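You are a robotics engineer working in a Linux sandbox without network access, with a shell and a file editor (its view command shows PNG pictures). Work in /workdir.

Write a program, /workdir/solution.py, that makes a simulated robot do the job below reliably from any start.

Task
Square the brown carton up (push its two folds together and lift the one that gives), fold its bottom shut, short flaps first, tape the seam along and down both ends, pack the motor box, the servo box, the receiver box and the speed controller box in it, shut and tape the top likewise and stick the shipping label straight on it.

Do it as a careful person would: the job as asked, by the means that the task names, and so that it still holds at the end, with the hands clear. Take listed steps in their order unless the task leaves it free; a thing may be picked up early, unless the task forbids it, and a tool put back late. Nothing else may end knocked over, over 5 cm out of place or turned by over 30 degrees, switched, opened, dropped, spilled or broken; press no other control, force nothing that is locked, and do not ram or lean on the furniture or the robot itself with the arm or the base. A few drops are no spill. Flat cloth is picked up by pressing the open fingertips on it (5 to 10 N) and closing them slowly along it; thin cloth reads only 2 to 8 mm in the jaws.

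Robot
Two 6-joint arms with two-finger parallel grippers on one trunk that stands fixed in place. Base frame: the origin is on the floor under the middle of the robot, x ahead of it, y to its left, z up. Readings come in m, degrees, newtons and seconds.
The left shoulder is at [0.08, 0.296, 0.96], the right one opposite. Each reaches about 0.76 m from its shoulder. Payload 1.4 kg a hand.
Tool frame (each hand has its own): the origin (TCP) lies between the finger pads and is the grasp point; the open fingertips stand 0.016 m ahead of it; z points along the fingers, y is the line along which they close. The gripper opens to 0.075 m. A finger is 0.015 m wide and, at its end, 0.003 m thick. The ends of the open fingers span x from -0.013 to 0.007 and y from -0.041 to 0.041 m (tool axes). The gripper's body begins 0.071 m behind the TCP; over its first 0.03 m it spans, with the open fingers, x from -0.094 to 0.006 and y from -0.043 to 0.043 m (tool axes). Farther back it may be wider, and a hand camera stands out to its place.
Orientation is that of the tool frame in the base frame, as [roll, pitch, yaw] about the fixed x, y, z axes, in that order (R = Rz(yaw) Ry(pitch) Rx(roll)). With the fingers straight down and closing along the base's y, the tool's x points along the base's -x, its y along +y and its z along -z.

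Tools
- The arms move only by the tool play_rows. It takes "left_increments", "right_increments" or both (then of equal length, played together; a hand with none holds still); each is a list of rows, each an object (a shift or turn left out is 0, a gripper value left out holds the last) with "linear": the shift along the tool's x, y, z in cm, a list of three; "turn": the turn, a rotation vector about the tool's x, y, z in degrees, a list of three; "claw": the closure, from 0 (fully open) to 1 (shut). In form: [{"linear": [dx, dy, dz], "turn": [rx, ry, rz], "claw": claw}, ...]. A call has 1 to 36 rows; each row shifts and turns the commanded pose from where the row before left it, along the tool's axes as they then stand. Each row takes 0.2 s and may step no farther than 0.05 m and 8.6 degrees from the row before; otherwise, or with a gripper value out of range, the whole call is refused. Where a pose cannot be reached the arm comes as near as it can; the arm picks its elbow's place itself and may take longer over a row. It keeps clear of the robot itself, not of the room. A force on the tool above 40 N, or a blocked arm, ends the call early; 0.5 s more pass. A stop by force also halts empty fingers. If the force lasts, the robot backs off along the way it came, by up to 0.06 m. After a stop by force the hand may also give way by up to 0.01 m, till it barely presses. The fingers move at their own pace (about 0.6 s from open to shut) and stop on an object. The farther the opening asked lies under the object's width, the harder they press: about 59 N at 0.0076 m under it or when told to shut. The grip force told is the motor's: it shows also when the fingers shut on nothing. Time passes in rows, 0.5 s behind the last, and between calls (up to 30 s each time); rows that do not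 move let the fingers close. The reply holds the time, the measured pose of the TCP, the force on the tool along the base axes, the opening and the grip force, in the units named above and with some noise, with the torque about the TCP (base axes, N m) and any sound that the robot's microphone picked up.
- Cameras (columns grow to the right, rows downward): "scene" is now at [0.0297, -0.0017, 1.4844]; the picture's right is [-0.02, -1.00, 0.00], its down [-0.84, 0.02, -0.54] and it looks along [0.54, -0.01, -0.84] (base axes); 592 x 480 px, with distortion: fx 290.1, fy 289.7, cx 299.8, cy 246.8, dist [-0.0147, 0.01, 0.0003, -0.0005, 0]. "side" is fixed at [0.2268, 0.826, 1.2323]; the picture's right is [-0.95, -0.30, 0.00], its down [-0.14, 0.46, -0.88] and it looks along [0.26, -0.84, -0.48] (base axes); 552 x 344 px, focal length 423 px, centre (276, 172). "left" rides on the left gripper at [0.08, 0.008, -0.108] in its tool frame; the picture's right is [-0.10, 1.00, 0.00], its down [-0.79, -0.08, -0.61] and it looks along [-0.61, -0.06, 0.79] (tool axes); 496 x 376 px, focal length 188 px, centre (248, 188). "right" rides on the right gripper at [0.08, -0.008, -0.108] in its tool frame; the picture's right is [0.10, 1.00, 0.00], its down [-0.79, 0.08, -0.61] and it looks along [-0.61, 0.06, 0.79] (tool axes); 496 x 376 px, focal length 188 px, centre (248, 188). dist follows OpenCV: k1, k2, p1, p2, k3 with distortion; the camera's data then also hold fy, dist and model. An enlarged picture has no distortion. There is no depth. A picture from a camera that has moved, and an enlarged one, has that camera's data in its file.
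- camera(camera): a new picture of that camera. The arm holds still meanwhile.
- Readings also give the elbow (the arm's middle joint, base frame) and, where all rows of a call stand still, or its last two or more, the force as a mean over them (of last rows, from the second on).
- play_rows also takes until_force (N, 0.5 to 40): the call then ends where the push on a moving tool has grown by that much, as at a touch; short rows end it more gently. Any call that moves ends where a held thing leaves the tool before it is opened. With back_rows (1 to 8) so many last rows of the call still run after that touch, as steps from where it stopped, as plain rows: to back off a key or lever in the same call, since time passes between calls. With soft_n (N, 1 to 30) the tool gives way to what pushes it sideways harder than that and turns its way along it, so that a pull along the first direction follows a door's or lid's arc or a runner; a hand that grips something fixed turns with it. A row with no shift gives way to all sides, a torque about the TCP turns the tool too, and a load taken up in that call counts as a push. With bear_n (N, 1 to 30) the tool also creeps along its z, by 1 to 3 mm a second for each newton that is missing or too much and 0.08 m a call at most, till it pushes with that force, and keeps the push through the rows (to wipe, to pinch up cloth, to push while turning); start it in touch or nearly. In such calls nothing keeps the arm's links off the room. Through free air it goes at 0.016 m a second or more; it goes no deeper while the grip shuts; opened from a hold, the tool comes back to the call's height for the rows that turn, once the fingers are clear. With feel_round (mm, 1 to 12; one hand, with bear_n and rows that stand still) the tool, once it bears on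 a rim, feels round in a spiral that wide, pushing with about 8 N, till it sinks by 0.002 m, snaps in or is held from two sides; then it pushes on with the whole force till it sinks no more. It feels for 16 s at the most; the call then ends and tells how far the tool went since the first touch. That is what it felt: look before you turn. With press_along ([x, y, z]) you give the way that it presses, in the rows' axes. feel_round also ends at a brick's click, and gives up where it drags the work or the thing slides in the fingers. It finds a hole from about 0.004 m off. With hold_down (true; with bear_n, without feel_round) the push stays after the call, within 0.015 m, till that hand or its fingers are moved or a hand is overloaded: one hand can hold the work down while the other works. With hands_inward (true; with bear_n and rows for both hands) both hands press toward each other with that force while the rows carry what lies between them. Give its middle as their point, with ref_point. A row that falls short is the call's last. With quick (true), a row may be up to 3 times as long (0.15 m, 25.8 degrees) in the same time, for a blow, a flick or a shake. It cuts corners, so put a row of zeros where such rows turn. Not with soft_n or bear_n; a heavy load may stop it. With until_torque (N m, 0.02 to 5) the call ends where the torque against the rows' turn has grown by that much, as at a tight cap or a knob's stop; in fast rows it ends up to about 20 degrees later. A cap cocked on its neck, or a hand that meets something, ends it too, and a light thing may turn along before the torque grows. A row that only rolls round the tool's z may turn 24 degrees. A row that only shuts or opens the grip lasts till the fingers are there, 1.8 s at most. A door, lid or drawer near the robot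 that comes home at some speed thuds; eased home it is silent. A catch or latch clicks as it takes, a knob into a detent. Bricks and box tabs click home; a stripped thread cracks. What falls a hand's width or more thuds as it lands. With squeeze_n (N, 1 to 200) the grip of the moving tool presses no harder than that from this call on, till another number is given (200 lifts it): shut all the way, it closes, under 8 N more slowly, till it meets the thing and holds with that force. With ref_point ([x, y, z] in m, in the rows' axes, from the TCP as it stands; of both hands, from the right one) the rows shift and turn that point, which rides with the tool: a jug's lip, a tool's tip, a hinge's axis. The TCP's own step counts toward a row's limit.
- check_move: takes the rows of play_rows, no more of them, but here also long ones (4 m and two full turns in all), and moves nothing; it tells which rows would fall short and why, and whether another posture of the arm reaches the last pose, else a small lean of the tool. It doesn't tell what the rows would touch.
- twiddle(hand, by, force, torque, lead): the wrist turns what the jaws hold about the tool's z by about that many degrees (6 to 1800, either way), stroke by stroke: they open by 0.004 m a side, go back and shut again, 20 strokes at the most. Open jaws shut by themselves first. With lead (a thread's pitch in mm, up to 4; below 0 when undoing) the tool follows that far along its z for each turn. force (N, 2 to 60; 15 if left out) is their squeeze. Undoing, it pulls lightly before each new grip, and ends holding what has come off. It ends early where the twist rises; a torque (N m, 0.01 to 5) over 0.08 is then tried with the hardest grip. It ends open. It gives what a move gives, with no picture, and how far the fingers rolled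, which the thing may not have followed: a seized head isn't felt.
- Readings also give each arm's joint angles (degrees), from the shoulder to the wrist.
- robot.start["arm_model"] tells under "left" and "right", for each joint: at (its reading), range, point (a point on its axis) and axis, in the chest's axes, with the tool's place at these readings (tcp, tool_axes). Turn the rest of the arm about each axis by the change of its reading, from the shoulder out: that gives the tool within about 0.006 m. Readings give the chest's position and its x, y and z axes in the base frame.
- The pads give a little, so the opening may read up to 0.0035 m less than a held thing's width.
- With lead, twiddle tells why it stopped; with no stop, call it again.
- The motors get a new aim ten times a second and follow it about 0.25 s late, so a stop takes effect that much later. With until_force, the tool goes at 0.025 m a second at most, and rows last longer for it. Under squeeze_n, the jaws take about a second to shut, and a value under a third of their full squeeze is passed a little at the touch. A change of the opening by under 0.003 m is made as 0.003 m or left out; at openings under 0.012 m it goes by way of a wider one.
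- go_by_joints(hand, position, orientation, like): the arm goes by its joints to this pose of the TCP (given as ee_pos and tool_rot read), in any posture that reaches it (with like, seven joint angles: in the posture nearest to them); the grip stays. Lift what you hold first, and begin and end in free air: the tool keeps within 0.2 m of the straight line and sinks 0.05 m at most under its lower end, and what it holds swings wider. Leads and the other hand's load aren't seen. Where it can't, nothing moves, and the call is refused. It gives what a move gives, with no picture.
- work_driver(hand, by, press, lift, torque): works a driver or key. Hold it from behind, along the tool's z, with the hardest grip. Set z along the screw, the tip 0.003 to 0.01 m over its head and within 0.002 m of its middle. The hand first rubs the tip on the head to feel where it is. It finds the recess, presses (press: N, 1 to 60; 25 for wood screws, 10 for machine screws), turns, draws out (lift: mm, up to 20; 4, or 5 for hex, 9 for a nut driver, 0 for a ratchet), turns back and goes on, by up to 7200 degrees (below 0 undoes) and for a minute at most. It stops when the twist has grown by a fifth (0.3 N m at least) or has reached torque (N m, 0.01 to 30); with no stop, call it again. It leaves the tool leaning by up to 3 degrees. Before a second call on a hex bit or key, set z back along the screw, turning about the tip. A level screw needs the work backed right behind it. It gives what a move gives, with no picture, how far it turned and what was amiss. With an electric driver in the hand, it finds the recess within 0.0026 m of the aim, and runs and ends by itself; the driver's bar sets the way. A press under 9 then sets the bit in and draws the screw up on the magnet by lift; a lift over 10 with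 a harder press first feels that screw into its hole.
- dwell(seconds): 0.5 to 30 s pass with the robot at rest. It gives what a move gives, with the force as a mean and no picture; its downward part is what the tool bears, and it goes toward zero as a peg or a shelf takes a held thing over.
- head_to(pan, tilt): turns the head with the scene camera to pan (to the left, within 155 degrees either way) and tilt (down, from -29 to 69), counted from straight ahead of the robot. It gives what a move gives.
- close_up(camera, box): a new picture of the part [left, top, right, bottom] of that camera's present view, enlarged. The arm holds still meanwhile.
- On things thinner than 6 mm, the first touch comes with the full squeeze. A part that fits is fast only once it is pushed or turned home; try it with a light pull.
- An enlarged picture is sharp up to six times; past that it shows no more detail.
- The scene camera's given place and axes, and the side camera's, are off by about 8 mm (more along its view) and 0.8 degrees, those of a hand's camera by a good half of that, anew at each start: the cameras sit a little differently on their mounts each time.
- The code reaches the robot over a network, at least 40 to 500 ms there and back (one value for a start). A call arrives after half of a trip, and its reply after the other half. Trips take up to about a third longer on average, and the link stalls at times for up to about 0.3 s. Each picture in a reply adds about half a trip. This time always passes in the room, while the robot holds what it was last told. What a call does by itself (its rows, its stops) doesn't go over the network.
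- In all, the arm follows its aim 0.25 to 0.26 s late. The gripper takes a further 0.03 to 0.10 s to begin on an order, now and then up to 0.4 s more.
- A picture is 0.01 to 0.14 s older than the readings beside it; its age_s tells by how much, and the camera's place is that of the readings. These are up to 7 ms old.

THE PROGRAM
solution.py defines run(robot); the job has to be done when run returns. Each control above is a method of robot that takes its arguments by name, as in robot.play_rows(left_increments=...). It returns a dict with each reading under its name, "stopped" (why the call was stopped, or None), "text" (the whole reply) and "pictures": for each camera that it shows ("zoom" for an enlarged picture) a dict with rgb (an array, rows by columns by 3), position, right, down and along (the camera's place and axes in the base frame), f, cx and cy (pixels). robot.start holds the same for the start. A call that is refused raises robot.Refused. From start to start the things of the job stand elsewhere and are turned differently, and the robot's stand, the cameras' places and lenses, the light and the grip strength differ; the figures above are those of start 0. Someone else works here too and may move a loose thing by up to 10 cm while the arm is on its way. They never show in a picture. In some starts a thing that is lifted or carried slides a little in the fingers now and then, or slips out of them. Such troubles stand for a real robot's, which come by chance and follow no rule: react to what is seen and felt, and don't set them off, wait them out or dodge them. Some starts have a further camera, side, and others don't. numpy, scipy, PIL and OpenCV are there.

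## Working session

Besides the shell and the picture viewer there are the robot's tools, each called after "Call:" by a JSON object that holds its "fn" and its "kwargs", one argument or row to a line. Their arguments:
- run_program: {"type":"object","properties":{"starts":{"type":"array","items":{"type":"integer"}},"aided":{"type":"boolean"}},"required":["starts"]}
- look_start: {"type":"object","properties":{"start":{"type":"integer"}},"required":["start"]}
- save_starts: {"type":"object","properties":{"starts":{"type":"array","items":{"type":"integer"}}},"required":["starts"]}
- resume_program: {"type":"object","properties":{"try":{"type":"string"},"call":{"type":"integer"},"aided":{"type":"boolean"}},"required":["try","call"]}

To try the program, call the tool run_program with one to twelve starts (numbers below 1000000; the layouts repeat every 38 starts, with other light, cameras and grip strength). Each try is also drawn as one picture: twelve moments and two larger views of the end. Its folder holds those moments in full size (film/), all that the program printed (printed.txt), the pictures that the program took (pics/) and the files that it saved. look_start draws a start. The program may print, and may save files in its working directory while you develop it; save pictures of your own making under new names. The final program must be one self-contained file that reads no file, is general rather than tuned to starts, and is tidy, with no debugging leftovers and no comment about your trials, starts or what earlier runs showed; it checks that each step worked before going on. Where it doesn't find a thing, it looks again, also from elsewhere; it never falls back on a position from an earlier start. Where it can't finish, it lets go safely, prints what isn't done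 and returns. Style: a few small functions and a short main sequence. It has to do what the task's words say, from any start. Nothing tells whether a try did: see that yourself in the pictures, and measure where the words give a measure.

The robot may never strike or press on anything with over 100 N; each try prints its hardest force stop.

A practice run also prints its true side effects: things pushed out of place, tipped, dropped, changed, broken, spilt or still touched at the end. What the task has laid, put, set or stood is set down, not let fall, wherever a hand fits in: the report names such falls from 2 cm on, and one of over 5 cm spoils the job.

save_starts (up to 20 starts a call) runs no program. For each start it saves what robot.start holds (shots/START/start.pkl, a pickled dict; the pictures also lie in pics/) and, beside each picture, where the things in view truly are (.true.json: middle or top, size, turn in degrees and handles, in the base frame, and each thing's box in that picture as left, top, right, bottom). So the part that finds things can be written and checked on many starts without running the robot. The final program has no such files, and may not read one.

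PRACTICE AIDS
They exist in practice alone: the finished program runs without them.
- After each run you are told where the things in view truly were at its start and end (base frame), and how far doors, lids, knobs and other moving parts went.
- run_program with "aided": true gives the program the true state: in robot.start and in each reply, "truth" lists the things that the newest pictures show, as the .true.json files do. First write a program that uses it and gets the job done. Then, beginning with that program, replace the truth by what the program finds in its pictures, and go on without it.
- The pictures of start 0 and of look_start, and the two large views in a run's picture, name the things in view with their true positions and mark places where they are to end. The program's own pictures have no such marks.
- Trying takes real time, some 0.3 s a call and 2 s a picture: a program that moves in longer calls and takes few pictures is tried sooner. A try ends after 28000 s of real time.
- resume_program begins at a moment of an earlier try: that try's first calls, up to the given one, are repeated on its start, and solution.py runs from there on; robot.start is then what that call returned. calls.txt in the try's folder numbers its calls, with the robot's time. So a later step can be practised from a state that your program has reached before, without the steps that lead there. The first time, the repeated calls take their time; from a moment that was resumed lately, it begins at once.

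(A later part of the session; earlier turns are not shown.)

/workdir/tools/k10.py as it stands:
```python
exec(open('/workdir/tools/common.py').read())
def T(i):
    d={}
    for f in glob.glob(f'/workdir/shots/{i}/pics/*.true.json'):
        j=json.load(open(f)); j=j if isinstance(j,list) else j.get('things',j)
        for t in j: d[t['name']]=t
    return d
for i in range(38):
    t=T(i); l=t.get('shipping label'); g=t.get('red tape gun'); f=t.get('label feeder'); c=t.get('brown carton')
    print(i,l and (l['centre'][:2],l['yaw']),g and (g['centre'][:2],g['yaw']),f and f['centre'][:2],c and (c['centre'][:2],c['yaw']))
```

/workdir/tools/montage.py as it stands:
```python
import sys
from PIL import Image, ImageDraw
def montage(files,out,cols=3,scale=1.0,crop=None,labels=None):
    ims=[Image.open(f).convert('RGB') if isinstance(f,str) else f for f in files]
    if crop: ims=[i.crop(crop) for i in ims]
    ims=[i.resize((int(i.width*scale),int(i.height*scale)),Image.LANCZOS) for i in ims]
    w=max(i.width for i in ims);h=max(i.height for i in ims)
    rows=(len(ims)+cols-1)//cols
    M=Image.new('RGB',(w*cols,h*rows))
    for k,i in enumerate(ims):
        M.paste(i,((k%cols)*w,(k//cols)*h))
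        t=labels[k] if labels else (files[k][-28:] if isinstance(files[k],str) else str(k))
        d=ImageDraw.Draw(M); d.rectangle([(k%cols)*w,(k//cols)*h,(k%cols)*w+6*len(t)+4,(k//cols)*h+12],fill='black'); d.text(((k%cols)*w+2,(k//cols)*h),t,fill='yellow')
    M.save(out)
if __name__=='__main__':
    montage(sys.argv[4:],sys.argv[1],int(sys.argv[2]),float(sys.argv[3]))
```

```bash
cd /workdir; cat src/dev.py exp/lib1.py
```

```text
import json, pickle
np.set_printoptions(precision=4,suppress=True,linewidth=220)
CAL={15:dict(left=([0.65,0.28,-0.8,-0.71,1.59,-1.32],[0.1,0.2,0,-0.7,-0.3,0.4]),right=([-0.03,-0.51,0.25,-0.88,0.02,0.74],[0.4,-0.1,0,6.3,0.1,-6.3]),scene=[-0.11,-0.08,0.52,0.25,-0.94,1.9])}
class B(Rig):
    def __init__(s,robot,cal=15):
        Rig.__init__(s,robot); s.log=[]; s.T={}; s.cams={}; s.last=robot.start
        if 'left_ee_pos' not in s.reply: pass
        for h in HANDS: s.zero[h]=vec(*CAL[cal][h][0]); s.mount[h]=vec(*CAL[cal][h][1])
        s.note(s.last)
    def note(s,r):
        for t in r.get('truth',[]) or []: s.T[t['name']]=t
    def move(s,ways,*a,**kw):
        ok=Rig.move(s,ways,*a,**kw); r=s.reply
        extra=[l for l in r['text'].split('\n') if not l.startswith(('left_','right_','chest','head','clock','left joints','right joints','stops so far','hardest press'))]
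        if extra: print('   ',[e[:170] for e in extra])
        s.log.append((r['clock'],dict(s.sent))); pickle.dump(s.log,open('sent.pkl','wb'))
        if not ok: print('    STOP',r['stopped'],[(h,s.pose(h)[0],joints_for(h,*s.pose(h)).round(0),s.force(h)) for h in ways])
        return ok
    def go(s,tag='',quiet=False,**kw):
        W={h:kw.pop(h) for h in HANDS if h in kw}
        for h,w in W.items():
            m=min(margin(h,*x) for x in w)
            if m<2: print('!! margin',tag,h,round(m,1),joints_for(h,*min(w,key=lambda x:margin(h,*x))))
        ok=s.move(W,**kw); r=s.reply
        for h in W:
            pm,Rm=s.pose(h); p,R=W[h][-1]
            if not quiet or not ok: print(f"{tag} {h[0]} t={r['clock']} at",pm,'err',((pm-p)*1000).round(1),'rot',turn_of(Rm@R.T).round(1),'F',r[h+'_contact_force'],'gap',r[h+'_finger_gap'],'' if ok else 'STOP')
        return ok
    def by(s,h,d,tag='',**kw):
        p,R=s.aim(h); return s.go(tag,**{h:[(p+d,R)]},**kw)
    def pic(s,cam):
        r=s.robot.camera(camera=cam); s.note(r); s.last=r; return r['pictures'][cam]
    def zoom(s,cam,P,half):
        if cam in ('scene','side'):
            if cam not in s.cams: s.cams[cam]=s.robot.start['pictures'].get(cam) or s.pic(cam)
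            pic=s.cams[cam]
        else: pic=s.pic(cam)
        d=np.array(P)-pic['position']; z=d@pic['along']
        u=pic['cx']+pic['f']*(d@pic['right'])/z; v=pic['cy']+pic['f']*(d@pic['down'])/z
        k=half*pic['f']/z; H,Wd=pic['rgb'].shape[:2]
        r=s.robot.close_up(camera=cam,box=[int(max(0,u-k)),int(max(0,v-k*H/Wd)),int(min(Wd,u+k)),int(min(H,v+k*H/Wd))]); s.note(r); s.last=r
        return r['pictures']['zoom']
    def carton(s):
        T={t['name']:t for t in s.last.get('truth',[])}
        c=T.get('brown carton')
        print('   carton',c and (c['centre'],c['yaw'],c['tilt']),{n[13:].replace('bottom','B').replace('top','T').replace(' flap',''):t['now'] for n,t in sorted(T.items()) if n.startswith('brown carton') and 'now' in t and abs(t['now'])>1.5 and n[13:]!='back wall'})
def cpose(b):
    T={t['name'][13:]:t for t in b.last['truth'] if t['name'].startswith('brown carton')}
    A=[np.array(T[n]['axis'])*k for n,k in (('back bottom flap',1),('front top flap',1),('front bottom flap',-1),('back top flap',-1)) if n in T]
    Bb=[-np.array(T[n]['axis']) for n in ('left wall','right wall','back wall') if n in T]
    a=unit(np.mean(A,0)); bb=np.mean(Bb,0) if Bb else Z*np.sign(T['inside']['top'][2]-T['']['centre'][2]); bb=unit(bb-(bb@a)*a); n=np.cross(a,bb)
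    th=[T[k]['now'] for k in ('left wall','right wall') if k in T]+[180-T[k]['now'] for k in ('back wall',) if k in T]; th=th[0] if th else 90
    return np.array(T['']['centre'])+(0.0018+0.075*sind(th))*n+0.075*cosd(th)*a,np.column_stack([a,bb,n])
def see(b,c='scene',P=(0.38,0.03,0.82),half=0.24):
    b.zoom(c,vec(*P),half); b.carton()
def heading(v): return np.degrees(np.arctan2(v[1],v[0]))
def resumed(robot,run=None,cal=15):
    if 'left_ee_pos' not in robot.start:
        r=robot.dwell(seconds=0.5); r['pictures']={}; robot.start.update(r)
    b=B(robot,cal)
    if run:
        import glob
        b.log=[l for l in pickle.load(open(glob.glob('/workdir/runs/%03d_*/sent.pkl'%run)[0],'rb')) if l[0]<=robot.start['clock']+0.05]; b.sent=dict(b.log[-1][1])
    return b
def swing(hand,a,b_,n=8):
    q0,q1=joints_for(hand,*a),joints_for(hand,*b_)
    return [pose_at(hand,q0+(q1-q0)*(i+1)/n) for i in range(n)]
def world(b,carton=True):
    T=b.T
    for n in BOXES:
        if n in T: b.things[n]=[(vec(*T[n]['centre']),rot(Z,T[n]['yaw']),vec(*BOXES[n][0]))]
    b.things['card']=[(vec(0.70,0.02,0.83),rot(Z,-3),vec(0.09,0.19,0.12))]
    b.things['feeder']=[(vec(0.575,0.377,0.757),LEVEL,vec(0.07,0.065,0.04))]
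    b.things['gun']=[(vec(0.52,0.56,0.75),LEVEL,vec(0.155,0.065,0.03))]
    if carton:
        c,A=cpose(b); b.things['carton']=[(c,A,vec(0.109,0.1265,0.0785))]
EDGE=vec(0.007,0,0.016)
def clampR(inward,d,beta): return frame(inward*cosd(beta)+d*sind(beta),x=inward*sind(beta)-d*cosd(beta))
def carry(b,c0,yaw0,phi,steps,F=10,beta=42,gap=0.04,look=False):
    def P(h,c,yaw,turn,off,f=0):
        a=rot(Z,yaw)@X; fw=np.cross(Z,a); d=cosd(phi+turn)*fw-sind(phi+turn)*Z; inward=SIDE[h]*a
        return loaded(h,at(c-(0.1086+off)*inward,clampR(inward,d,beta),EDGE),f*inward,EDGE)
    b.go('out',**{h:swing(h,b.aim(h),(P(h,c0,yaw0,0,0.05)[0]+0.07*Z,P(h,c0,yaw0,0,0.05)[1]))+[P(h,c0,yaw0,0,0.02),P(h,c0,yaw0,0,0.008)] for h in HANDS},claw=1-gap/OPEN)
    b.go('squeeze',**{h:[P(h,c0,yaw0,0,0),P(h,c0,yaw0,0,0,F)] for h in HANDS},step=0.005,turn=2)
    if look: see(b)
    b.go('carry',**{h:[P(h,*s,0,F) for s in steps] for h in HANDS},step=0.015,turn=5)
    if look: see(b)
    b.go('free',**{h:[P(h,*steps[-1],0),P(h,*steps[-1],0.01),P(h,*steps[-1],0.05)] for h in HANDS},step=0.008,turn=3,quiet=True)
def turn_steps(c0,c1,yaw0,yaw1,h0,h1,w1=None):
    out=[]
    for t in range(0,91,10):
        c=c0+(c1-c0)*t/90; c[2]=0.72+h0*cosd(t)+h1*sind(t)+0.012; out.append((c,yaw0+(yaw1-yaw0)*min(1,t/45),t))
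    return out+[(vec(*c1[:2],0.72+h1-0.002),yaw1,90)]
def hold(c,A,psi,bend,flip=-1,r=0.056):
    a,b,n=A.T; out=-b*cosd(bend)+n*sind(bend); nn=n*cosd(bend)+b*sind(bend)
    return c-0.0505*b+0.0767*n+r*out,frame(-out*cosd(psi)+a*sind(psi),y=flip*nn)
def orient(az,tilt,roll):
    lean=rot(Z,az)@X; return rot(np.cross(Z,lean),tilt)@rot(Z,roll)@DOWN
def tipat(hinge,inw,phi,r=0.055,off=0.006): return hinge+r*(sind(phi)*inw+cosd(phi)*Z)+off*(-cosd(phi)*inw+sind(phi)*Z)
def cnow(b):
    T={t['name'][13:]:t for t in b.last['truth'] if t['name'].startswith('brown carton')}
    c,A=cpose(b); th=[T[k]['now'] for k in ('left wall','right wall') if k in T]+[180-T[k]['now'] for k in ('back wall',) if k in T]
    return c,A,(th[0] if th else 90)
def stand_up(b,goal,gyaw,psi=-30,bend=28):
    see(b); world(b); c,A=cpose(b); yaw=heading(A[:,0])
    p,R=hold(c,A,psi,bend); p0=hold(c,A,psi,3)[0]+0.005*A[:,0]; pre=(p0-0.05*R[:,2],R)
    b.travel('left',(vec(0.30,0.45,0.95),DOWN))
    b.travel('right',pre,[(p0,R)],opening=0.06); b.grip('right',0)
    def P(t,lift=0.02,bd=None):
        u=t/90; y=yaw+(gyaw-yaw)*u**2; Ak=rot(Z,y)@rot(X,-t)
        ck=c+(goal-c)*u; ck[2]=0.72+0.0785*cosd(t)+0.1265*sind(t)+lift
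        return hold(ck,Ak,psi,bend-bend*u if bd is None else bd)
    b.go('turn',right=[P(t) for t in range(0,91,15)]+[P(90,-0.002),P(90,-0.004,10)],step=0.02,turn=5)
    see(b); world(b)
import itertools
def flapb(hinge,inw,phi,w):
    u=sind(phi)*inw+cosd(phi)*Z; t=np.cross(Z,inw); return hinge+0.038*u,np.column_stack([u,t,np.cross(u,t)]),vec(0.038,w,0.002)
def pick_fold(b,h,hinge,inw,shift,phis,extra,w=0.07):
    o=OTHER[h]; ob=arm_balls(o,joints_for(o,*b.pose(o)),b.gap(o))[0]; t=np.cross(Z,inw); L=[]
    for az,tilt,roll in itertools.product(range(-180,180,30),(10,20,30,40,50),range(-180,180,30)):
        R=orient(az,tilt,roll); P=[at(tipat(hinge,inw,f)+shift,R) for f in phis]; m=min(margin(h,*p) for p in P)
        if m<5: continue
        Bs=arm_balls(h,np.array([joints_for(h,*p) for p in P]))
        k=min(min(clearance(B[2:14],[flapb(hinge,inw,f,w)])+0.012,clearance(B[14:],[flapb(hinge,inw,f,w)]),clearance(B,extra+FIXED)) for B,f in zip(Bs,phis))
        k2=clearance(Bs,[],ob).min()
        L.append((min(m/25,k/0.015,k2/0.05),(az,tilt,roll),round(m),round(k*1000),round(k2*1000)))
    L.sort(); print('pick',L[-3:]); return orient(*L[-1][1])
def ctop(b):
    c,A,th=cnow(b); a,_,n=A.T; a=unit(a*vec(1,1,0)); n=unit(n*vec(1,1,0)); return c,a,n
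def gun_grasp(origin,yaw,rev,ga=0,u=-0.21):
    G=rot(Z,yaw); roller=origin+G@vec(0.1415,-0.0505,0)
    return roller+G@vec(u,0.033,-0.004),G@rot(Y,-ga)@rot(Z,180*rev)@DOWN
def up(P,h): return P[0]+h*Z,P[1]
LPARK=(vec(0.16,0.66,0.97),rot(Z,60)@DOWN)
def gun(b,P=(0.5,0.55,0.75)):
    pic=b.zoom('scene',vec(*P),0.22); T={t['name']:t for t in b.last['truth']}; g=T.get('red tape gun'); v=find_gun(pic)
    if v: v=(v[0]-v[1]@vec(0.1415,-0.0505,0),heading(v[1][:,0]))
    print('   gun',g and (g['centre'],g['yaw'],g['tilt']),v); return (vec(*g['centre']),g['yaw']) if g else v
def gun_axes(s,al):
    g1=-(cosd(al)*Z+sind(al)*s); g3=np.cross(Z,s); return np.column_stack([g1,np.cross(g3,g1),g3])
def gtool(roller,G,ga=10,u=-0.21):
    return roller+G@vec(u,0.033,-0.004), G@rot(Y,-ga)@rot(Z,180)@DOWN
GUNB=np.array([(0,0,w,0.014) for w in (-0.02,0,0.02)]+[(-0.04,0.02,0,0.03)]+[(-0.105+0.03*np.cos(t),0.061+0.03*np.sin(t),0,0.034) for t in np.arange(0,6.2,1.05)]+[(u,0.033,0,0.02) for u in (-0.18,-0.22,-0.25,-0.28)])
def gunload(ga=10,u=-0.21):
    p,R=gtool(np.zeros(3),np.eye(3),ga,u); return np.column_stack([(GUNB[:,:3]-p)@R,GUNB[:,3]])
def push(b,ways,most=0.045,tag='',**kw):
    for k in range(max(len(w) for w in ways.values())):
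        aims={}
        for h,w in ways.items():
            goal=w[min(k,len(w)-1)]; p,R=b.aim(h)
            off=joints_for(h,p,R)-joints_for(h,*b.pose(h)); off*=min(1,most/np.linalg.norm(p+R@TIP-b.tip(h)))
            aims[h]=[pose_at(h,joints_for(h,*goal)+off)]
        if not b.move(aims,**kw): return False
        if tag: print('  ',tag,k,[(((b.tip(h)-w[min(k,len(w)-1)][0]-w[min(k,len(w)-1)][1]@TIP)*1000).round(0),b.force(h)) for h,w in ways.items()]); see(b)
    return True
def crease(b,h,rb,z=0.897):
    c,a,n=ctop(b); top=vec(*c[:2],z); s=a*np.sign(a[0]); n=np.cross(s,Z)
    Rl=frame(-Z*cosd(40)+n*sind(40),x=-n); lean=rot(Z,-120)@s; Rr=frame(-Z*cosd(55)-sind(55)*lean,x=lean)
    def P(h,phi,off=0.005,r=0.061,f=0,fz=0):
        inw=SIDE[h]*n
        return loaded(h,at(tipat(top-0.0768*inw,inw,phi,r,off=off),Rl if h=='left' else Rr),f*inw-fz*Z)
    g=OTHER[h]
    b.go('near',**{g:[P(g,0,0.025,0.07),P(g,0,0.02,rb),P(g,0,r=rb)],h:[P(h,0,0.025,0.07),P(h,0,0.02),P(h,0)]},step=0.02,quiet=True)
    b.move({g:[P(g,0,r=rb,f=4)],h:[P(h,10,f=5)]})
    push(b,{h:[P(h,f) for f in (22,36,52)],g:[P(g,0,r=rb)]},tag=h)
    b.go('flat',**{g:[P(g,0,r=rb,f=2),P(g,0,r=rb)],h:[P(h,70,r=0.057,f=3,fz=5),P(h,90,r=0.054,fz=8)]},quiet=True); see(b)
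    b.robot.dwell(seconds=5)
    p,R=b.pose(h); b.go('up',**{h:[(p+0.065*Z,R)]},quiet=True); b.go('off',**{g:[P(g,0,0.03,rb),P(g,0,0.03,0.07)]},quiet=True); see(b)
```

```bash
cd /workdir; for f in e5 e19 e21 e22 e25 e26; do echo "### $f"; cat exp/$f.py; done
```

```text
### e5
def run(robot):
    b=B(robot)
    def see(c='scene'):
        b.zoom(c,vec(0.37,0.08,0.75),0.28); b.carton()
    I=b.T['brown carton inside']; yaw=I['yaw']; a=rot(Z,yaw)@X; bb=np.cross(Z,a)
    C=vec(*I['top'][:2],0.72)+0.045*bb; fl,hr=C-0.105*a,C+0.105*a
    R0=rot(Z,yaw+90)@DOWN
    RL=rot(bb,-40)@R0; RR=rot(bb,45)@R0
    g=0.006
    b.path('over',left=[tip(fl-g*a+0.03*Z,RL),tip(fl-g*a+0.01*Z,RL),tip(fl-g*a-0.001*Z,RL)],right=[tip(hr+0.17*a+0.03*Z,RR),tip(hr+0.17*a+0.01*Z,RR),tip(hr+0.17*a-0.004*Z,RR)],claw=1,quiet=True)
    zl,zr=[tip_of(b.pose(h))[2]-0.72+0.00013*b.r[h+'_contact_force'][2] for h in HANDS]; print('table',zl,zr)
    zr+=0.0045
    def rep(tag):
        l,r=tip_of(b.pose('left')),tip_of(b.pose('right'))
        print(tag,'t',b.r['clock'],'span %.1f'%(1000*np.linalg.norm(l-r)),'al %.1f zl %.1f zr %.1f'%(1000*(l-fl)@a,1000*(l[2]-.72),1000*(r[2]-.72)),'FL',b.r['left_contact_force'],'FR',b.r['right_contact_force'],b.r['stopped'])
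    b.path('in',right=[tip(hr+0.17*a+zr*Z,RR),tip(hr+(0.15-g)*a+zr*Z,RR)],step=0.005,quiet=True); rep('in')
    L0=tip_of(b.pose('left')); L0[2]=0.72+zl
    def poses(th,P,tilt,lift=0):
        up=0.0
        d=vec(0.21+0.15*cosd(th),0,0)[0]*a+(0.15*sind(th)+lift)*Z
        u=unit(d)
        return dict(left=[loaded('left',tip(L0+up*Z,RL),P*u*vec(1,1,0.5))],right=[loaded('right',tip(L0+d+(zr-zl-0.0052)*Z,rot(bb,tilt)@R0),-P*u)])

    def do(seq,tag):
        W=[poses(*x) for x in seq]
        b.path('s',left=[w['left'][0] for w in W],right=[w['right'][0] for w in W],step=0.008,quiet=True); rep(tag); see()

    do([(2,8,45,0),(2,16,48,0.015),(5,20,52,0.025),(15,17,55,0.02),(30,11,55,0.015),(45,7,55,0.015),(60,5,55,0.01),(75,4,50,0.005),(90,4,45,0.0),(100,4,40,-0.003)],'100')
    # right tip holds it down, left leaves
    def rt(th,dz,tilt,fx=3): return loaded('right',tip(hr+0.15*cosd(th)*a+(0.15*sind(th)+0.0035+dz)*Z,rot(bb,tilt)@R0),-fx*a-8*Z)
    b.path('hold',right=[rt(100,0,35)],step=0.004); 
    b.path('leave',left=[tip(fl-0.06*a+0.02*Z,RL),tip(fl-0.14*a+0.12*Z,rot(bb,-10)@R0)],quiet=True); see()
    b.path('over',right=[rt(t,0,35) for t in (110,120,130,140)],step=0.008); see()
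    b.path('over',right=[rt(t,0,35) for t in (150,)],step=0.008); see()
    b.path('back',right=[rt(t,0.003,35,0) for t in (140,130,120,110,100,90,80)],step=0.01)
    b.by('right',0.03*Z,quiet=True); see()
    for hold in (30,):
        I=b.T['brown carton']; a=rot(Z,I['yaw'])@X; C=vec(*I['centre'][:2],0.72); th0=180-b.T['brown carton back wall']['now']
        def top(th,dz,fx=2): return loaded('right',tip(C+(0.06+0.15*cosd(th))*a+(0.15*sind(th)+0.007+dz)*Z,R0),-fx*a-8*Z)
        b.path('on',right=[top(th0,0.04),top(th0,0,2)],step=0.01)
        b.path('over',right=[top(t,0) for t in np.linspace(th0,135,8)],step=0.008); see()
        b.r=robot.dwell(seconds=hold); see()
        b.path('back',right=[top(t,0.002,0) for t in np.linspace(135,85,8)],step=0.01)
        b.by('right',0.03*Z,quiet=True); see()
    b.r=robot.dwell(seconds=20); see()
### e19
def run(robot):
    b=resumed(robot)
    stand_up(b,vec(0.385,0.055,0),-90,psi=-45,bend=26)
    b.grip('right',0.05); p,R=b.aim('right'); b.go('off',right=[(p+vec(-0.01,-0.04,0.055),rot(X,15)@R)]); see(b); world(b)
    c,A,th=cnow(b); print(c,th); a,_,n=A.T
    front=vec(*b.T['brown carton']['centre'][:2],0.8935); w=a*cosd(th)+n*sind(th); top=front+0.0768*w; print(top)
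    def P(h,phi,off=0.006,dz=0):
        inw=SIDE[h]*a
        return at(tipat(top-0.105*inw,inw,phi,0.058,off=off)+dz*Z,frame(-Z*cosd(40)+inw*sind(40),x=-inw))
    for h in ('right','left'): b.travel(h,P(h,0,0.04,0.02),opening=0.075)
    b.go('near',**{h:[P(h,0,0.006)] for h in HANDS},step=0.012); see(b)
    b.go('fold',**{h:[P(h,f) for f in (20,45,70,90)] for h in HANDS},step=0.04); see(b)
    b.go('fold',**{h:[P(h,f) for f in (110,130)] for h in HANDS},step=0.012); see(b)
    b.go('back',**{h:[P(h,f,0.012) for f in (110,90,70,50)]+[P(h,30,0.03,0.04)] for h in HANDS},step=0.02); see(b)
    robot.dwell(seconds=15); see(b)
### e21
def run(robot):
    b=resumed(robot,36)
    see(b); world(b)
    c,a,n=ctop(b); top=vec(*c[:2],0.8935)
    def P(h,phi,off=0.006,dz=0,lean=40,r=0.058):
        inw=SIDE[h]*a
        return at(tipat(top-0.105*inw,inw,phi,r,off=off)+dz*Z,frame(-Z*cosd(lean)+inw*sind(lean),x=-inw))
    del b.things['carton']; b.things['carton']=[(c-0.03*Z,cpose(b)[1],vec(0.109,0.0965,0.0785))]
    b.go('near',**{h:[P(h,55,0.012)] for h in HANDS},step=0.02)
    for last,hold_ in ((140,0),(140,20),(150,0),(158,0)):
        seq=[(90,40,.058),(110,40,.058),(125,36,.055),(last-8,186-last,.05),(last,176-last,.05)]
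        b.go('fold',**{h:[P(h,f,lean=l,r=r) for f,l,r in seq] for h in HANDS},step=0.015); see(b)
        if hold_: robot.dwell(seconds=hold_)
        b.go('back',**{h:[P(h,f,0.012,lean=l,r=r) for f,l,r in seq[::-1]+[(65,40,.058)]] for h in HANDS},step=0.02,quiet=True); see(b)
    robot.dwell(seconds=20); see(b)
### e22
def run(robot):
    b=resumed(robot,39)
    b.go('up',**{h:[(b.aim(h)[0]+vec(0,0.08*SIDE[h],0.03),b.aim(h)[1])] for h in HANDS})
    see(b); world(b); c,A=cpose(b); yaw=heading(A[:,0])
    b.travel('left',LPARK)
    o,gy=gun(b); del b.things['gun']
    P=gun_grasp(o,gy,0)
    b.travel('left',up(P,0.07),opening=0.06); b.go('down',left=[P],step=0.02,quiet=True); b.grip('left',0); print(b.gap('left'))
    b.go('lift',left=[up(P,0.1)],step=0.02,quiet=True)
    y2=102; o2=vec(0.37,0.40,0.749)-rot(Z,y2)@vec(-0.0685,-0.0175,0); Q=gun_grasp(o2,y2,0)
    b.go('carry',left=swing('left',b.aim('left'),up(Q,0.1))+[up(Q,0.02),Q],step=0.02,quiet=True); b.grip('left',0.06); b.go('up',left=[up(Q,0.07)],quiet=True)
    o,gy=o2,y2
    b.things['gun']=[(o,rot(Z,gy),vec(0.155,0.065,0.03))]
    b.travel('left',LPARK); o,gy=gun(b,(0.35,0.45,0.75)); print(o2,o,gy)
    psi=-50; H=hold(c,A,psi,7); b.travel('right',(H[0]+vec(-0.005,-0.035,0.05),rot(X,10)@H[1]),[H],opening=0.05); b.grip('right',0)
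    W=[hold(c+(vec(0.40,0.05,c[2])-c)*u+0.003*Z,rot(Z,(-145-yaw)*u)@A,psi,5) for u in np.linspace(0,1,7)]
    b.go('yaw',right=W+[up(W[-1],-0.003)],step=0.015,turn=5,quiet=True); b.grip('right',0.05); b.by('right',0.05*Z-0.03*b.aim('right')[1][:,2],quiet=True); see(b); world(b)
    b.things['gun']=[(o,rot(Z,gy),vec(0.155,0.065,0.03))]
    c,a,n=ctop(b); top=vec(*c[:2],0.897); s=-a; print('top',top,a)
    Rl=frame(-Z*cosd(40)+n*sind(40),x=-n); lean=rot(Z,-120)@s; Rr=frame(-Z*cosd(55)-sind(55)*lean,x=lean)
    def P(h,phi,off=0.006,dz=0):
        inw=SIDE[h]*n
        return at(tipat(top-0.0768*inw,inw,phi,0.052,off=off)+dz*Z,Rl if h=='left' else Rr)
    for h in ('right','left'): b.travel(h,P(h,0,0.04,0.02),opening=0.075*(h=='left'))
    b.go('near',**{h:[P(h,-5,0.006)] for h in HANDS},step=0.012,quiet=True); see(b)
    b.go('fold',**{h:[P(h,f) for f in (20,45,70,90)] for h in HANDS},step=0.04); see(b)
    b.go('fold',**{h:[P(h,f) for f in (97,)] for h in HANDS},step=0.012); see(b)
    b.go('back',**{h:[P(h,f,0.012) for f in (90,70,50,30)]+[P(h,20,0.03,0.03)] for h in HANDS},step=0.02,quiet=True); see(b)
### e25
def longs(b,z=0.897,lam=25,look=True,N=10):
    c,a,n=ctop(b); top=vec(*c[:2],z); s=a*np.sign(a[0]); n=np.cross(s,Z)
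    Rl=frame(-Z*cosd(lam)+n*sind(lam),x=-s); lean=rot(Z,-120)@s; Rr=frame(-Z*cosd(55)-sind(55)*lean,x=lean)
    inner=vec(-0.003,0.039*np.sign(Rl[:,1]@n),0.016)
    def P(h,phi,off=0.004,r=0.061,f=0,fz=0,ds=0):
        inw=SIDE[h]*n; pt=inner if h=='left' else TIP
        return loaded(h,at(tipat(top-0.0768*inw,inw,phi,r,off=off)+ds*s,Rl if h=='left' else Rr,pt),f*inw-fz*Z,pt)
    b.go('near',right=[P('right',0,0.025,0.07),P('right',0,0.02,0.028),P('right',0,r=0.028)],left=[P('left',0,0.03,0.07),P('left',0,0.02),P('left',0)],step=0.02)
    A=[(8,3.5,0),(24,5.5,1),(40,5,3),(58,3,4.5),(75,1.5,6)]
    b.go('first',left=[P('left',p,f=f,fz=fz) for p,f,fz in A]+[P('left',90,r=0.066,fz=N)],right=[P('right',0,r=0.028,f=f) for p,f,fz in A]+[P('right',0,r=0.028)],step=0.04)
    if look: see(b); b.zoom('side',top,0.16)
    b.go('rise',right=[P('right',0,0.012,0.028),P('right',0,0.012),P('right',0)],step=0.02)
    b.go('second',right=[P('right',p,f=f,fz=fz) for p,f,fz in A]+[P('right',90,r=0.056,fz=7)],left=[P('left',90,r=0.066,fz=N,f=f) for p,f,fz in A]+[P('left',90,r=0.066,fz=N-3)],step=0.04)
    if look: see(b); b.zoom('side',top,0.16)
    b.robot.dwell(seconds=10)
    b.go('up',**{h:[up(b.pose(h),0.075)] for h in HANDS}); see(b)
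def run(robot):
    b=resumed(robot,40)
    see(b); longs(b)
### e26
def run(robot):
    b=resumed(robot,50)
    see(b); world(b); o,gy=vec(0.332,0.463,0.749),102
    b.things['gun']=[(o,rot(Z,gy),vec(0.155,0.065,0.03))]
    c,a,n=ctop(b); top=vec(*c[:2],0.897); s=-a; print('top',top,a)
    p,R=b.aim('left'); b.go('off',left=[(p+0.02*Z-0.16*n,R)],quiet=True)
    lean=rot(Z,-138)@s; Rh=frame(-Z*cosd(52)-sind(52)*lean,x=lean)
    H=lambda z,f=0: loaded('right',at(top+0.055*s+(z+0.007)*Z,Rh),-f*Z)
    b.go('over',right=[H(0.08),H(0.055)],claw=0,quiet=True); b.go('hold',right=[H(0.025,5),H(0,15)],step=0.02); see(b); b.zoom('side',top,0.2)
    del b.things['carton']; b.things['carton']=[(c-0.038*Z,cpose(b)[1],vec(0.109,0.09,0.0785))]
    G=gun_grasp(o,gy,1,10); b.travel('left',up(G,0.07),opening=0.06); del b.things['gun']
    b.go('down',left=[G],step=0.02,quiet=True); b.grip('left',0); print(b.gap('left'))
    b.go('lift',left=[up(G,0.1)],step=0.02,quiet=True); see(b)
    c,a,n=ctop(b); top=vec(*c[:2],0.897); s=-a; print('top',top,a)
    b.load['left']=gunload(); T=top+0.002*Z
    b.travel('left',gtool(T-0.14*s-0.04*Z,gun_axes(s,-8))); b.settle({'left':gtool(T-0.14*s-0.04*Z,gun_axes(s,-8))})
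    see(b); b.zoom('side',top-0.06*s,0.13); b.pic('left'); b.pic('right')
```

```bash
cd /workdir; for f in e29 e32 e33; do echo "### $f"; cat exp/$f.py; done; cat src/vision0.py; cat tools/common.py; cat tools/show.sh; ls tools exp
```

```text
### e29
def run(robot):
    b=resumed(robot,51)
    top=vec(0.3953,0.0483,0.897); s=vec(0.8211,0.5708,0); n=np.cross(s,Z); T=top+0.002*Z
    p,R=gtool(np.zeros(3),np.eye(3)); RO=-p@R; side=[0.0]
    b.weight['left']=(4.0,(vec(-0.125,0.04,0)-p)@R)
    def L(d,dz,al,F=0*Z): return loaded('left',gtool(T+d*s+dz*Z+side[0]*n,gun_axes(s,al)),F,RO)
    def rep(tag,d=None,fix=True):
        p,R=b.pose('left'); q=p+R@RO-T; G=R@gtool(np.zeros(3),np.eye(3))[1].T
        print(tag,'roller',(1000*vec(q@s,q@n,q[2])).round(1),'al',np.degrees(np.arctan2(-G[:,0]@s,-G[2,0])).round(1),'dq',(joints_for('left',*b.aim('left'))-joints_for('left',p,R)).round(1),b.force('left'),b.force('right'))
        if fix: side[0]-=0.7*q@n
        if d is not None: b.zoom('side',top+d*s,0.13); b.carton()
    b.move({'left':[L(-0.15,-0.02,-8),L(-0.14,-0.04,-8)]},step=0.008); rep('air')
    b.move({'left':[L(-0.116,-0.04,-8,6*s)]},step=0.008); rep('wall')
    b.move({'left':[L(-0.116,-0.002,-8,6*s)]},step=0.008); rep('up')
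    b.move({'left':[L(-0.118,0.0,-8),L(-0.118,0.022,-8),L(-0.095,0.022,-6),L(-0.095,0.012,-6,-8*Z)]},step=0.008); rep('corner')
    b.move({'left':[L(-0.035,0.012,0,-8*Z)]},step=0.01); rep('top')
    p,R=b.pose('right'); b.go('lift',right=[(p+0.03*Z,R),(p+0.04*Z+0.12*n,R)],quiet=True)
    b.move({'left':[L(0.06,0.012,25,-8*Z)]},step=0.01); rep('top',0)
    c,a,_=ctop(b); top=vec(*c[:2],0.897); T=top+0.002*Z; print(top)
    b.things['carton']=[(c-0.038*Z,cpose(b)[1],vec(0.109,0.09,0.0785))]; b.load['left']=gunload()
    lam=30; Rc=frame(-Z*cosd(lam)+s*sind(lam),x=n); inner=vec(-0.003,0.039*np.sign(Rc[:,1]@s),0.016)
    C=lambda dd,dz,F=0*Z: loaded('right',at(T+(-0.1086+0.0765*cosd(lam)+dd)*s+dz*Z+0.0*n,Rc,inner),F,inner)
    b.travel('right',C(-0.02,0.03)); b.go('clamp',right=[C(-0.01,0.005),C(0,0,-10*Z)],step=0.01)
    b.move({'left':[L(0.10,0.012,35,-8*Z)]},step=0.01); rep('top',0.05)
    b.move({'left':[L(0.10,0.016,38),L(0.135,0.016,50),L(0.135,-0.008,60)]},step=0.008); rep('out',0.08)
    b.move({'left':[L(0.118,-0.008,60,-6*s)],'right':[C(0,0,-10*Z+4*s)]},step=0.008); rep('wall2',0.08)
    b.move({'left':[L(0.118,-0.06,60,-6*s)]},step=0.008); rep('down',0.08)
    for al in (45,35):
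        b.move({'left':[L(0.118,-0.06,al,-6*s)]},step=0.008,turn=4); rep('tilt')
    b.move({'left':[L(0.13,-0.06,35),L(0.16,-0.06,35)],'right':[C(0,0,-10*Z)]},step=0.008); rep('away',0.08)
    b.go('lift',right=[C(-0.01,0.03),C(-0.03,0.06)],quiet=True)
    b.travel('right',(vec(0.25,-0.25,0.98),DOWN))
    o,gy=vec(0.332,0.463,0.749),102; G=gun_grasp(o,gy,1,10)
    b.things['feeder']=[(vec(0.575,0.377,0.757),LEVEL,vec(0.07,0.065,0.04))]; b.things['card']=[(vec(0.70,0.02,0.83),rot(Z,-3),vec(0.09,0.19,0.12))]
    b.travel('left',up(G,0.08)); b.go('down',left=[up(G,0.01),G],step=0.015); b.weight['left']=(0,TIP); b.go('rest',left=[G]); b.grip('left',0.06); b.go('up',left=[up(G,0.08)],quiet=True); b.load['left']=()
    see(b)
    P=top+0.1086*s-0.02*Z; Rv=frame(unit(-0.35*s+n*0.5-Z*0.8),x=-n)
    b.pic('left')
### e32
def lab(b,cam,P,half=0.12):
    b.zoom(cam,P,half); print('   label',[(t['centre'],t['yaw'],t['tilt']) for t in b.last['truth'] if t['name']=='shipping label'])
def run(robot):
    b=resumed(robot,56)
    b.things['gun']=[(vec(0.332,0.463,0.749),rot(Z,102),vec(0.155,0.065,0.03))]
    b.things['feeder']=[(vec(0.581,0.376,0.757),LEVEL,vec(0.06,0.06,0.038))]
    L=vec(0.555,0.377,0.795); G=L+vec(-0.057+0.003,0.012,0)
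    best=[]
    for az in range(-60,61,10):
      for pit in (5,10,15):
        for fl in (1,-1):
            R=frame(rot(Z,az)@vec(cosd(pit),0,-sind(pit)),y=fl*Z); m=min(margin('left',G,R),margin('left',G-0.03*R[:,2],R))
            if m>0: best.append((round(m),az,pit,fl,round(1000*b.room('left',0.03)(joints_for('left',G,R))[0])))

    az,pit,fl=-40,10,-1
    R=frame(rot(Z,az)@vec(cosd(pit),0,-sind(pit)),y=fl*Z); print(R)
    b.grip('left',0.03)
    b.travel('left',(G-0.04*R[:,2]+0.04*Z,R),[(G-0.04*R[:,2],R)]); b.settle({'left':(G-0.04*R[:,2],R)}); b.go('in',left=[(G,R)],step=0.01); lab(b,'side',L)
    b.grip('left',0); print(b.gap('left')); lab(b,'side',L)
    b.by('left',0.01*Z,'up',step=0.005); lab(b,'side',L)
    b.by('left',0.02*Z-0.02*X,'up',step=0.005); lab(b,'side',L)
    b.by('left',0.06*Z-0.02*X,'up',step=0.01); lab(b,'side',L,0.2); lab(b,'left',L+0.09*Z-0.04*X)
### e33
def lab(b,cam,P,half=0.12):
    b.zoom(cam,P,half); print('   label',[(t['centre'],t['yaw'],t['tilt']) for t in b.last['truth'] if t['name']=='shipping label'])
def run(robot):
    b=resumed(robot,59)
    top=vec(0.403,0.051,0.899); s=rot(Z,36)@X; n=np.cross(s,Z)
    b.things['carton']=[(top-0.09*Z,rot(Z,36),vec(0.109,0.079,0.09))]
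    R=b.aim('left')[1]
    L=top-0.035*s-0.02*n
    lean=rot(Z,-105)@s; Rr=frame(-Z*cosd(50)-sind(50)*lean,x=lean)
    Pr=lambda d,z,f=0: loaded('right',at(L+d*s+z*Z,Rr),-f*Z)
    b.travel('right',Pr(0.035,0.04),opening=0.0); b.go('press',right=[Pr(0.035,0.005),Pr(0.035,0.002,6)],step=0.01); lab(b,'side',top,0.15)
    b.go('up',right=[Pr(0.035,0.03)],step=0.01); lab(b,'side',top,0.15)
    b.grip('left',0.012); lab(b,'side',top,0.15)
    b.by('left',-0.02*s,'out',step=0.005); lab(b,'side',top,0.15)
    b.by('left',-0.02*s,'out',step=0.005); lab(b,'side',top,0.15)
    b.by('left',0.05*Z-0.12*n,'out',step=0.02)
    b.go('wipe',right=[Pr(0.035,0.002,6),Pr(-0.045,0.002,6)],step=0.01); lab(b,'scene',top,0.15)
    b.go('up',right=[Pr(-0.045,0.04),(Pr(-0.045,0.06)[0]+0.12*n,Rr)],step=0.02); b.by('left',-0.1*n); lab(b,'side',top,0.15); lab(b,'scene',top,0.15); lab(b,'scene',vec(0.70,0.0,0.8),0.16)


def project(pic, points):
    d = np.atleast_2d(points) - pic["position"]
    depth = np.maximum(d @ pic["along"], 1e-3)
    x, y = d @ pic["right"] / depth, d @ pic["down"] / depth
    if "dist" in pic:
        k1, k2, p1, p2, k3 = pic["dist"]
        r2 = x * x + y * y
        g = 1 + r2 * (k1 + r2 * (k2 + r2 * k3))
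        x, y = x * g + 2 * p1 * x * y + p2 * (r2 + 2 * x * x), y * g + p1 * (r2 + 2 * y * y) + 2 * p2 * x * y
    return np.column_stack([pic["cx"] + pic["f"] * x, pic["cy"] + pic.get("fy", pic["f"]) * y])


def cast(pic, pixels, height, normal=Z):
    """Where the rays through pixels of an undistorted picture meet a plane."""
    uv = (np.atleast_2d(pixels) - (pic["cx"], pic["cy"])) / pic["f"]
    rays = pic["along"] + uv[:, :1] * pic["right"] + uv[:, 1:] * pic["down"]
    return pic["position"] + rays * ((height - pic["position"] @ normal) / (rays @ normal))[:, None]


def placed(pic, turn, position):
    return dict(pic, position=position, **{k: turn @ pic[k] for k in ("right", "down", "along")})


def corners(middle, axes, half):
    return middle + (CUBE * half) @ axes.T


def centroid(outline):
    m = cv2.moments(cv2.convexHull(np.float32(outline)))
    return vec(m["m10"], m["m01"]) / max(m["m00"], 1e-6), m["m00"]


def blobs(pic, hue, spread, least, scale=2):
    """Convex outlines of the patches of one colour, the largest first."""
    rgb = cv2.resize(cv2.GaussianBlur(pic["rgb"], (0, 0), 0.6), None, fx=scale, fy=scale, interpolation=cv2.INTER_CUBIC)
    hsv = cv2.cvtColor(rgb.astype(np.float32) / 255, cv2.COLOR_RGB2HSV)
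    mask = (np.abs(wrap(hsv[..., 0] - hue)) < spread) & (hsv[..., 1] > least) & (hsv[..., 2] > 0.12)
    mask = cv2.morphologyEx(mask.astype(np.uint8), cv2.MORPH_OPEN, np.ones((3, 3)))
    mask = cv2.morphologyEx(mask, cv2.MORPH_CLOSE, np.ones((5, 5)))
    found = sorted(cv2.findContours(mask, cv2.RETR_EXTERNAL, cv2.CHAIN_APPROX_SIMPLE)[0], key=cv2.contourArea, reverse=True)
    return [(cv2.convexHull(c)[:, 0] + 0.5) / scale for c in found[:12] if cv2.contourArea(c) > 25 * scale ** 2]


def fit_block(pic, outline, half, floor=TABLE):
    """Place and yaw of a block that lies on a level floor and has this outline, and the misfit in metres."""
    ways = np.array([(np.cos(t), np.sin(t)) for t in np.radians(np.arange(0, 360, 7.5))]).T
    reach = (outline @ ways).max(axis=0)
    middle = cast(pic, centroid(outline)[0], floor + half[2])[0]
    pixel = (middle - pic["position"]) @ pic["along"] / pic["f"]

    def misfit(x):
        seen = project(pic, corners(middle + vec(x[0], x[1], 0) / 1000, rot(Z, x[2]), half))
        return ((seen @ ways).max(axis=0) - reach) * pixel * 1000
    yaw = min(range(0, 180, 10), key=lambda t: np.abs(misfit((0, 0, t))).sum())
    fit = least_squares(misfit, vec(0, 0, yaw + 0.5), loss="soft_l1", diff_step=None)
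    return middle + vec(*fit.x[:2], 0) / 1000, fit.x[2], np.sqrt(np.mean(fit.fun ** 2)) / 1000


def find_gun(pic, near=None):
    """The roller's place and the axes of the tape gun as it lies on its side, from its red hub and handle."""
    hubs, handles = [], []
    for outline in blobs(pic, 0, 13, 0.4):
        flat = cast(pic, outline, TABLE + 0.056)
        _, sides, _ = cv2.minAreaRect(np.float32(flat[:, :2]))
        if 0.052 < min(sides) and max(sides) < 0.075:
            hubs.append(vec(*centroid(flat[:, :2] * 1000)[0] / 1000, TABLE + 0.029))
        elif 0.1 < max(sides) < 0.16:
            handles.append(fit_block(pic, outline, (0.059, 0.0095, 0.016), TABLE + 0.013)[0])
    for hub in hubs:
        for handle in handles:
            if abs(np.linalg.norm(hub - handle) - 0.133) < 0.012:
                axes = rot(Z, heading(hub - handle) - 12.2)
                return (hub + handle) / 2 + axes @ vec(0.17, -0.047, 0), axes
import sys,pickle,json,glob
sys.path.insert(0,'/workdir/tools')
exec(open('/workdir/src/base.py').read()); exec(open('/workdir/src/vision0.py').read())
from PIL import Image,ImageDraw
from montage import montage
from truth import truth
np.set_printoptions(precision=4,suppress=True,linewidth=200)
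def load(png):
    p=json.load(open(png[:-4]+'.json')); p={k:(np.array(v) if isinstance(v,list) else v) for k,v in p.items()}
    p['rgb']=np.array(Image.open(png).convert('RGB')); return p
def start(i): return pickle.load(open(f'/workdir/shots/{i}/start.pkl','rb'))
def ortho(pic,z=0.72,x0=0.1,x1=0.95,y0=-0.65,y1=0.8,res=0.003):
    xs=np.arange(x1,x0,-res); ys=np.arange(y1,y0,-res)
    G=np.stack(np.meshgrid(xs,ys,[z],indexing='ij'),-1).reshape(-1,3)
    uv=project(pic,G).reshape(len(xs),len(ys),2).astype(np.float32)-0.5
    return cv2.remap(pic['rgb'],uv[...,0],uv[...,1],cv2.INTER_CUBIC)
exec(open('/workdir/src/body.py').read())
def Rrpy(a): return Rotation.from_euler('xyz',a,degrees=True).as_matrix()
def draw_balls(im,pic,Bs,col=(0,255,0)):
    uv=project(pic,Bs[:,:3]); z=(Bs[:,:3]-pic['position'])@pic['along']
    for (u,v),r,zz in zip(uv,Bs[:,3],z):
        if zz>0.03: cv2.circle(im,(int(u),int(v)),int(r*pic['f']/zz),col,1,cv2.LINE_AA)

exec(open('/workdir/src/rig.py').read())
#!/bin/bash
# show.sh cols scale [first] [count] : montage of the newest run's own pictures
cd /workdir; R=${RUN:-$(ls -d runs/* | sort | tail -1)}; rm -f v/b.png
python3 tools/montage.py v/b.png $1 $2 $(ls $R/pics/*.png | grep -v '/000_' | tail -n +${3:-1} | head -${4:-100}) 2>&1 | tail -1
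exp:
e1.py
e10.py
e11.py
e12.py
e13.py
e14.py
e15.py
e16.py
e17.py
e18.py
e19.py
e2.py
e20.py
e21.py
e22.py
e23.py
e24.py
e25.py
e26.py
e27.py
e28.py
e29.py
e3.py
e30.py
e31.py
e32.py
e33.py
e4.py
e5.py
e6.py
e7.py
e8.py
e9.py
lib1.py

tools:
bodyfit.py
cal1.py
cal2.py
cal3.py
cal4.py
col1.py
common.py
k1.py
k10.py
k2.py
k3.py
k4.py
k5.py
k6.py
k7.py
k8.py
k9.py
lay.py
montage.py
show.sh
truth.py
```

View /workdir/start0/pics/000_scene.png

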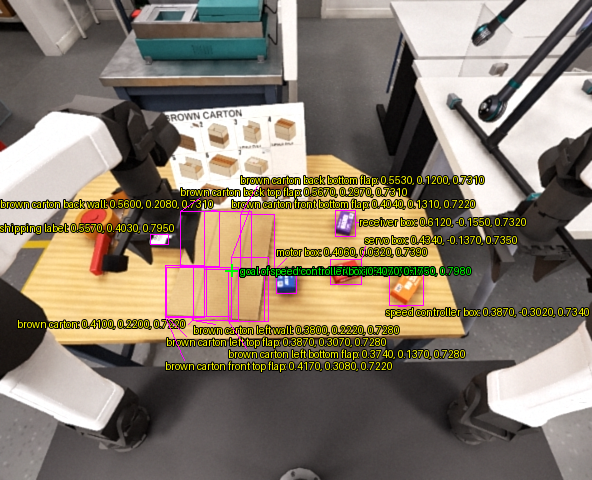

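```bash
cd /workdir; ls runs/060*/pics runs/054*/; tail -5 runs/054*/calls.txt; python3 tools/k10.py | head -60; cat tools/montage.py tools/truth.py
```

```text
runs/054_start15/:
calls.txt
film
film.png
pics
printed.txt
sent.pkl
solution.py

runs/060_start15/pics:
230_zoom.json
230_zoom.png
234_side.json
234_side.png
235_zoom.json
235_zoom.png
237_zoom.json
237_zoom.png
239_zoom.json
239_zoom.png
241_zoom.json
241_zoom.png
243_zoom.json
243_zoom.png
246_scene.json
246_scene.png
247_zoom.json
247_zoom.png
250_zoom.json
250_zoom.png
251_zoom.json
251_zoom.png
252_zoom.json
252_zoom.png
143 333.9 s play_rows
144 335.3 s play_rows
145 335.6 s camera
146 336.1 s close_up
147 336.6 s camera
0 ([0.557, 0.403], -95.0) None None ([0.41, 0.22], -4.0)
1 ([0.672, 0.355], -110.0) ([0.561, 0.572], 22.0) None ([0.482, 0.095], -60.0)
2 ([0.514, 0.271], -90.0) None [0.54, 0.271] None
3 ([0.576, 0.314], -93.0) None None ([0.387, 0.126], -92.0)
4 ([0.58, 0.413], -105.0) None None ([0.496, 0.144], -124.0)
5 ([0.51, 0.38], -90.0) None [0.536, 0.38] ([0.375, 0.185], -90.0)
6 ([0.519, 0.319], -106.0) None None None
7 ([0.52, 0.274], -93.0) ([0.527, 0.456], 16.0) [0.546, 0.273] ([0.526, -0.014], -93.0)
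8 ([0.543, 0.324], -90.0) None [0.569, 0.324] ([0.464, 0.112], -74.0)
9 ([0.581, 0.342], -70.0) None None None
10 ([0.56, 0.33], -90.0) ([0.459, 0.484], 10.0) [0.586, 0.33] None
11 ([0.546, 0.378], -92.0) None None ([0.484, 0.187], -83.0)
12 ([0.61, 0.48], -90.0) None None ([0.475, 0.285], -90.0)
13 ([0.563, 0.313], -94.0) ([0.514, 0.502], 13.0) None ([0.443, 0.134], -88.0)
14 ([0.544, 0.407], -91.0) ([0.48, 0.601], 23.0) [0.57, 0.406] ([0.48, 0.169], -85.0)
15 ([0.555, 0.377], -91.0) None None ([0.373, 0.127], -94.0)
16 ([0.56, 0.48], -90.0) None None ([0.425, 0.285], -90.0)
17 ([0.588, 0.27], -89.0) ([0.518, 0.459], -8.0) [0.614, 0.271] ([0.473, 0.007], -80.0)
18 ([0.505, 0.312], -104.0) None [0.53, 0.306] None
19 ([0.61, 0.33], -90.0) None None ([0.475, 0.135], -90.0)
20 ([0.554, 0.314], -94.0) None None ([0.411, 0.139], -104.0)
21 ([0.454, 0.422], -86.0) None [0.479, 0.424] ([0.424, 0.228], -75.0)
22 ([0.639, 0.317], -92.0) ([0.571, 0.482], 8.0) None None
23 ([0.581, 0.42], -99.0) None None ([0.438, 0.256], -95.0)
24 ([0.554, 0.423], -92.0) None [0.58, 0.422] None
25 ([0.526, 0.415], -88.0) None None ([0.408, 0.253], -91.0)
26 ([0.61, 0.33], -90.0) ([0.509, 0.484], 10.0) None None
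27 ([0.569, 0.401], -91.0) None None ([0.509, 0.205], -105.0)
28 ([0.56, 0.33], -90.0) None [0.586, 0.33] None
29 ([0.61, 0.43], -90.0) None None ([0.475, 0.235], -90.0)
30 ([0.605, 0.372], -102.0) None None ([0.498, 0.152], -107.0)
31 ([0.683, 0.368], -84.0) None None ([0.537, 0.28], -72.0)
32 ([0.66, 0.33], -90.0) ([0.559, 0.484], 10.0) None None
33 ([0.66, 0.43], -90.0) None None ([0.525, 0.235], -90.0)
34 ([0.52, 0.426], -91.0) None None ([0.362, 0.258], -71.0)
35 ([0.61, 0.43], -90.0) None None ([0.475, 0.235], -90.0)
36 ([0.626, 0.315], -87.0) None None ([0.42, 0.129], -74.0)
37 ([0.529, 0.313], -101.0) None None None
import sys
from PIL import Image, ImageDraw
def montage(files,out,cols=3,scale=1.0,crop=None,labels=None):
    ims=[Image.open(f).convert('RGB') if isinstance(f,str) else f for f in files]
    if crop: ims=[i.crop(crop) for i in ims]
    ims=[i.resize((int(i.width*scale),int(i.height*scale)),Image.LANCZOS) for i in ims]
    w=max(i.width for i in ims);h=max(i.height for i in ims)
    rows=(len(ims)+cols-1)//cols
    M=Image.new('RGB',(w*cols,h*rows))
    for k,i in enumerate(ims):
        M.paste(i,((k%cols)*w,(k//cols)*h))
        t=labels[k] if labels else (files[k][-28:] if isinstance(files[k],str) else str(k))
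        d=ImageDraw.Draw(M); d.rectangle([(k%cols)*w,(k//cols)*h,(k%cols)*w+6*len(t)+4,(k//cols)*h+12],fill='black'); d.text(((k%cols)*w+2,(k//cols)*h),t,fill='yellow')
    M.save(out)
if __name__=='__main__':
    montage(sys.argv[4:],sys.argv[1],int(sys.argv[2]),float(sys.argv[3]))
import json
def truth(i):
    T={}
    for c in ['scene','left','right','side']:
        try:
            for t in json.load(open(f'/workdir/shots/{i}/pics/000_{c}.true.json'))['things']: T[t['name']]=t
        except FileNotFoundError: pass
    return T
```

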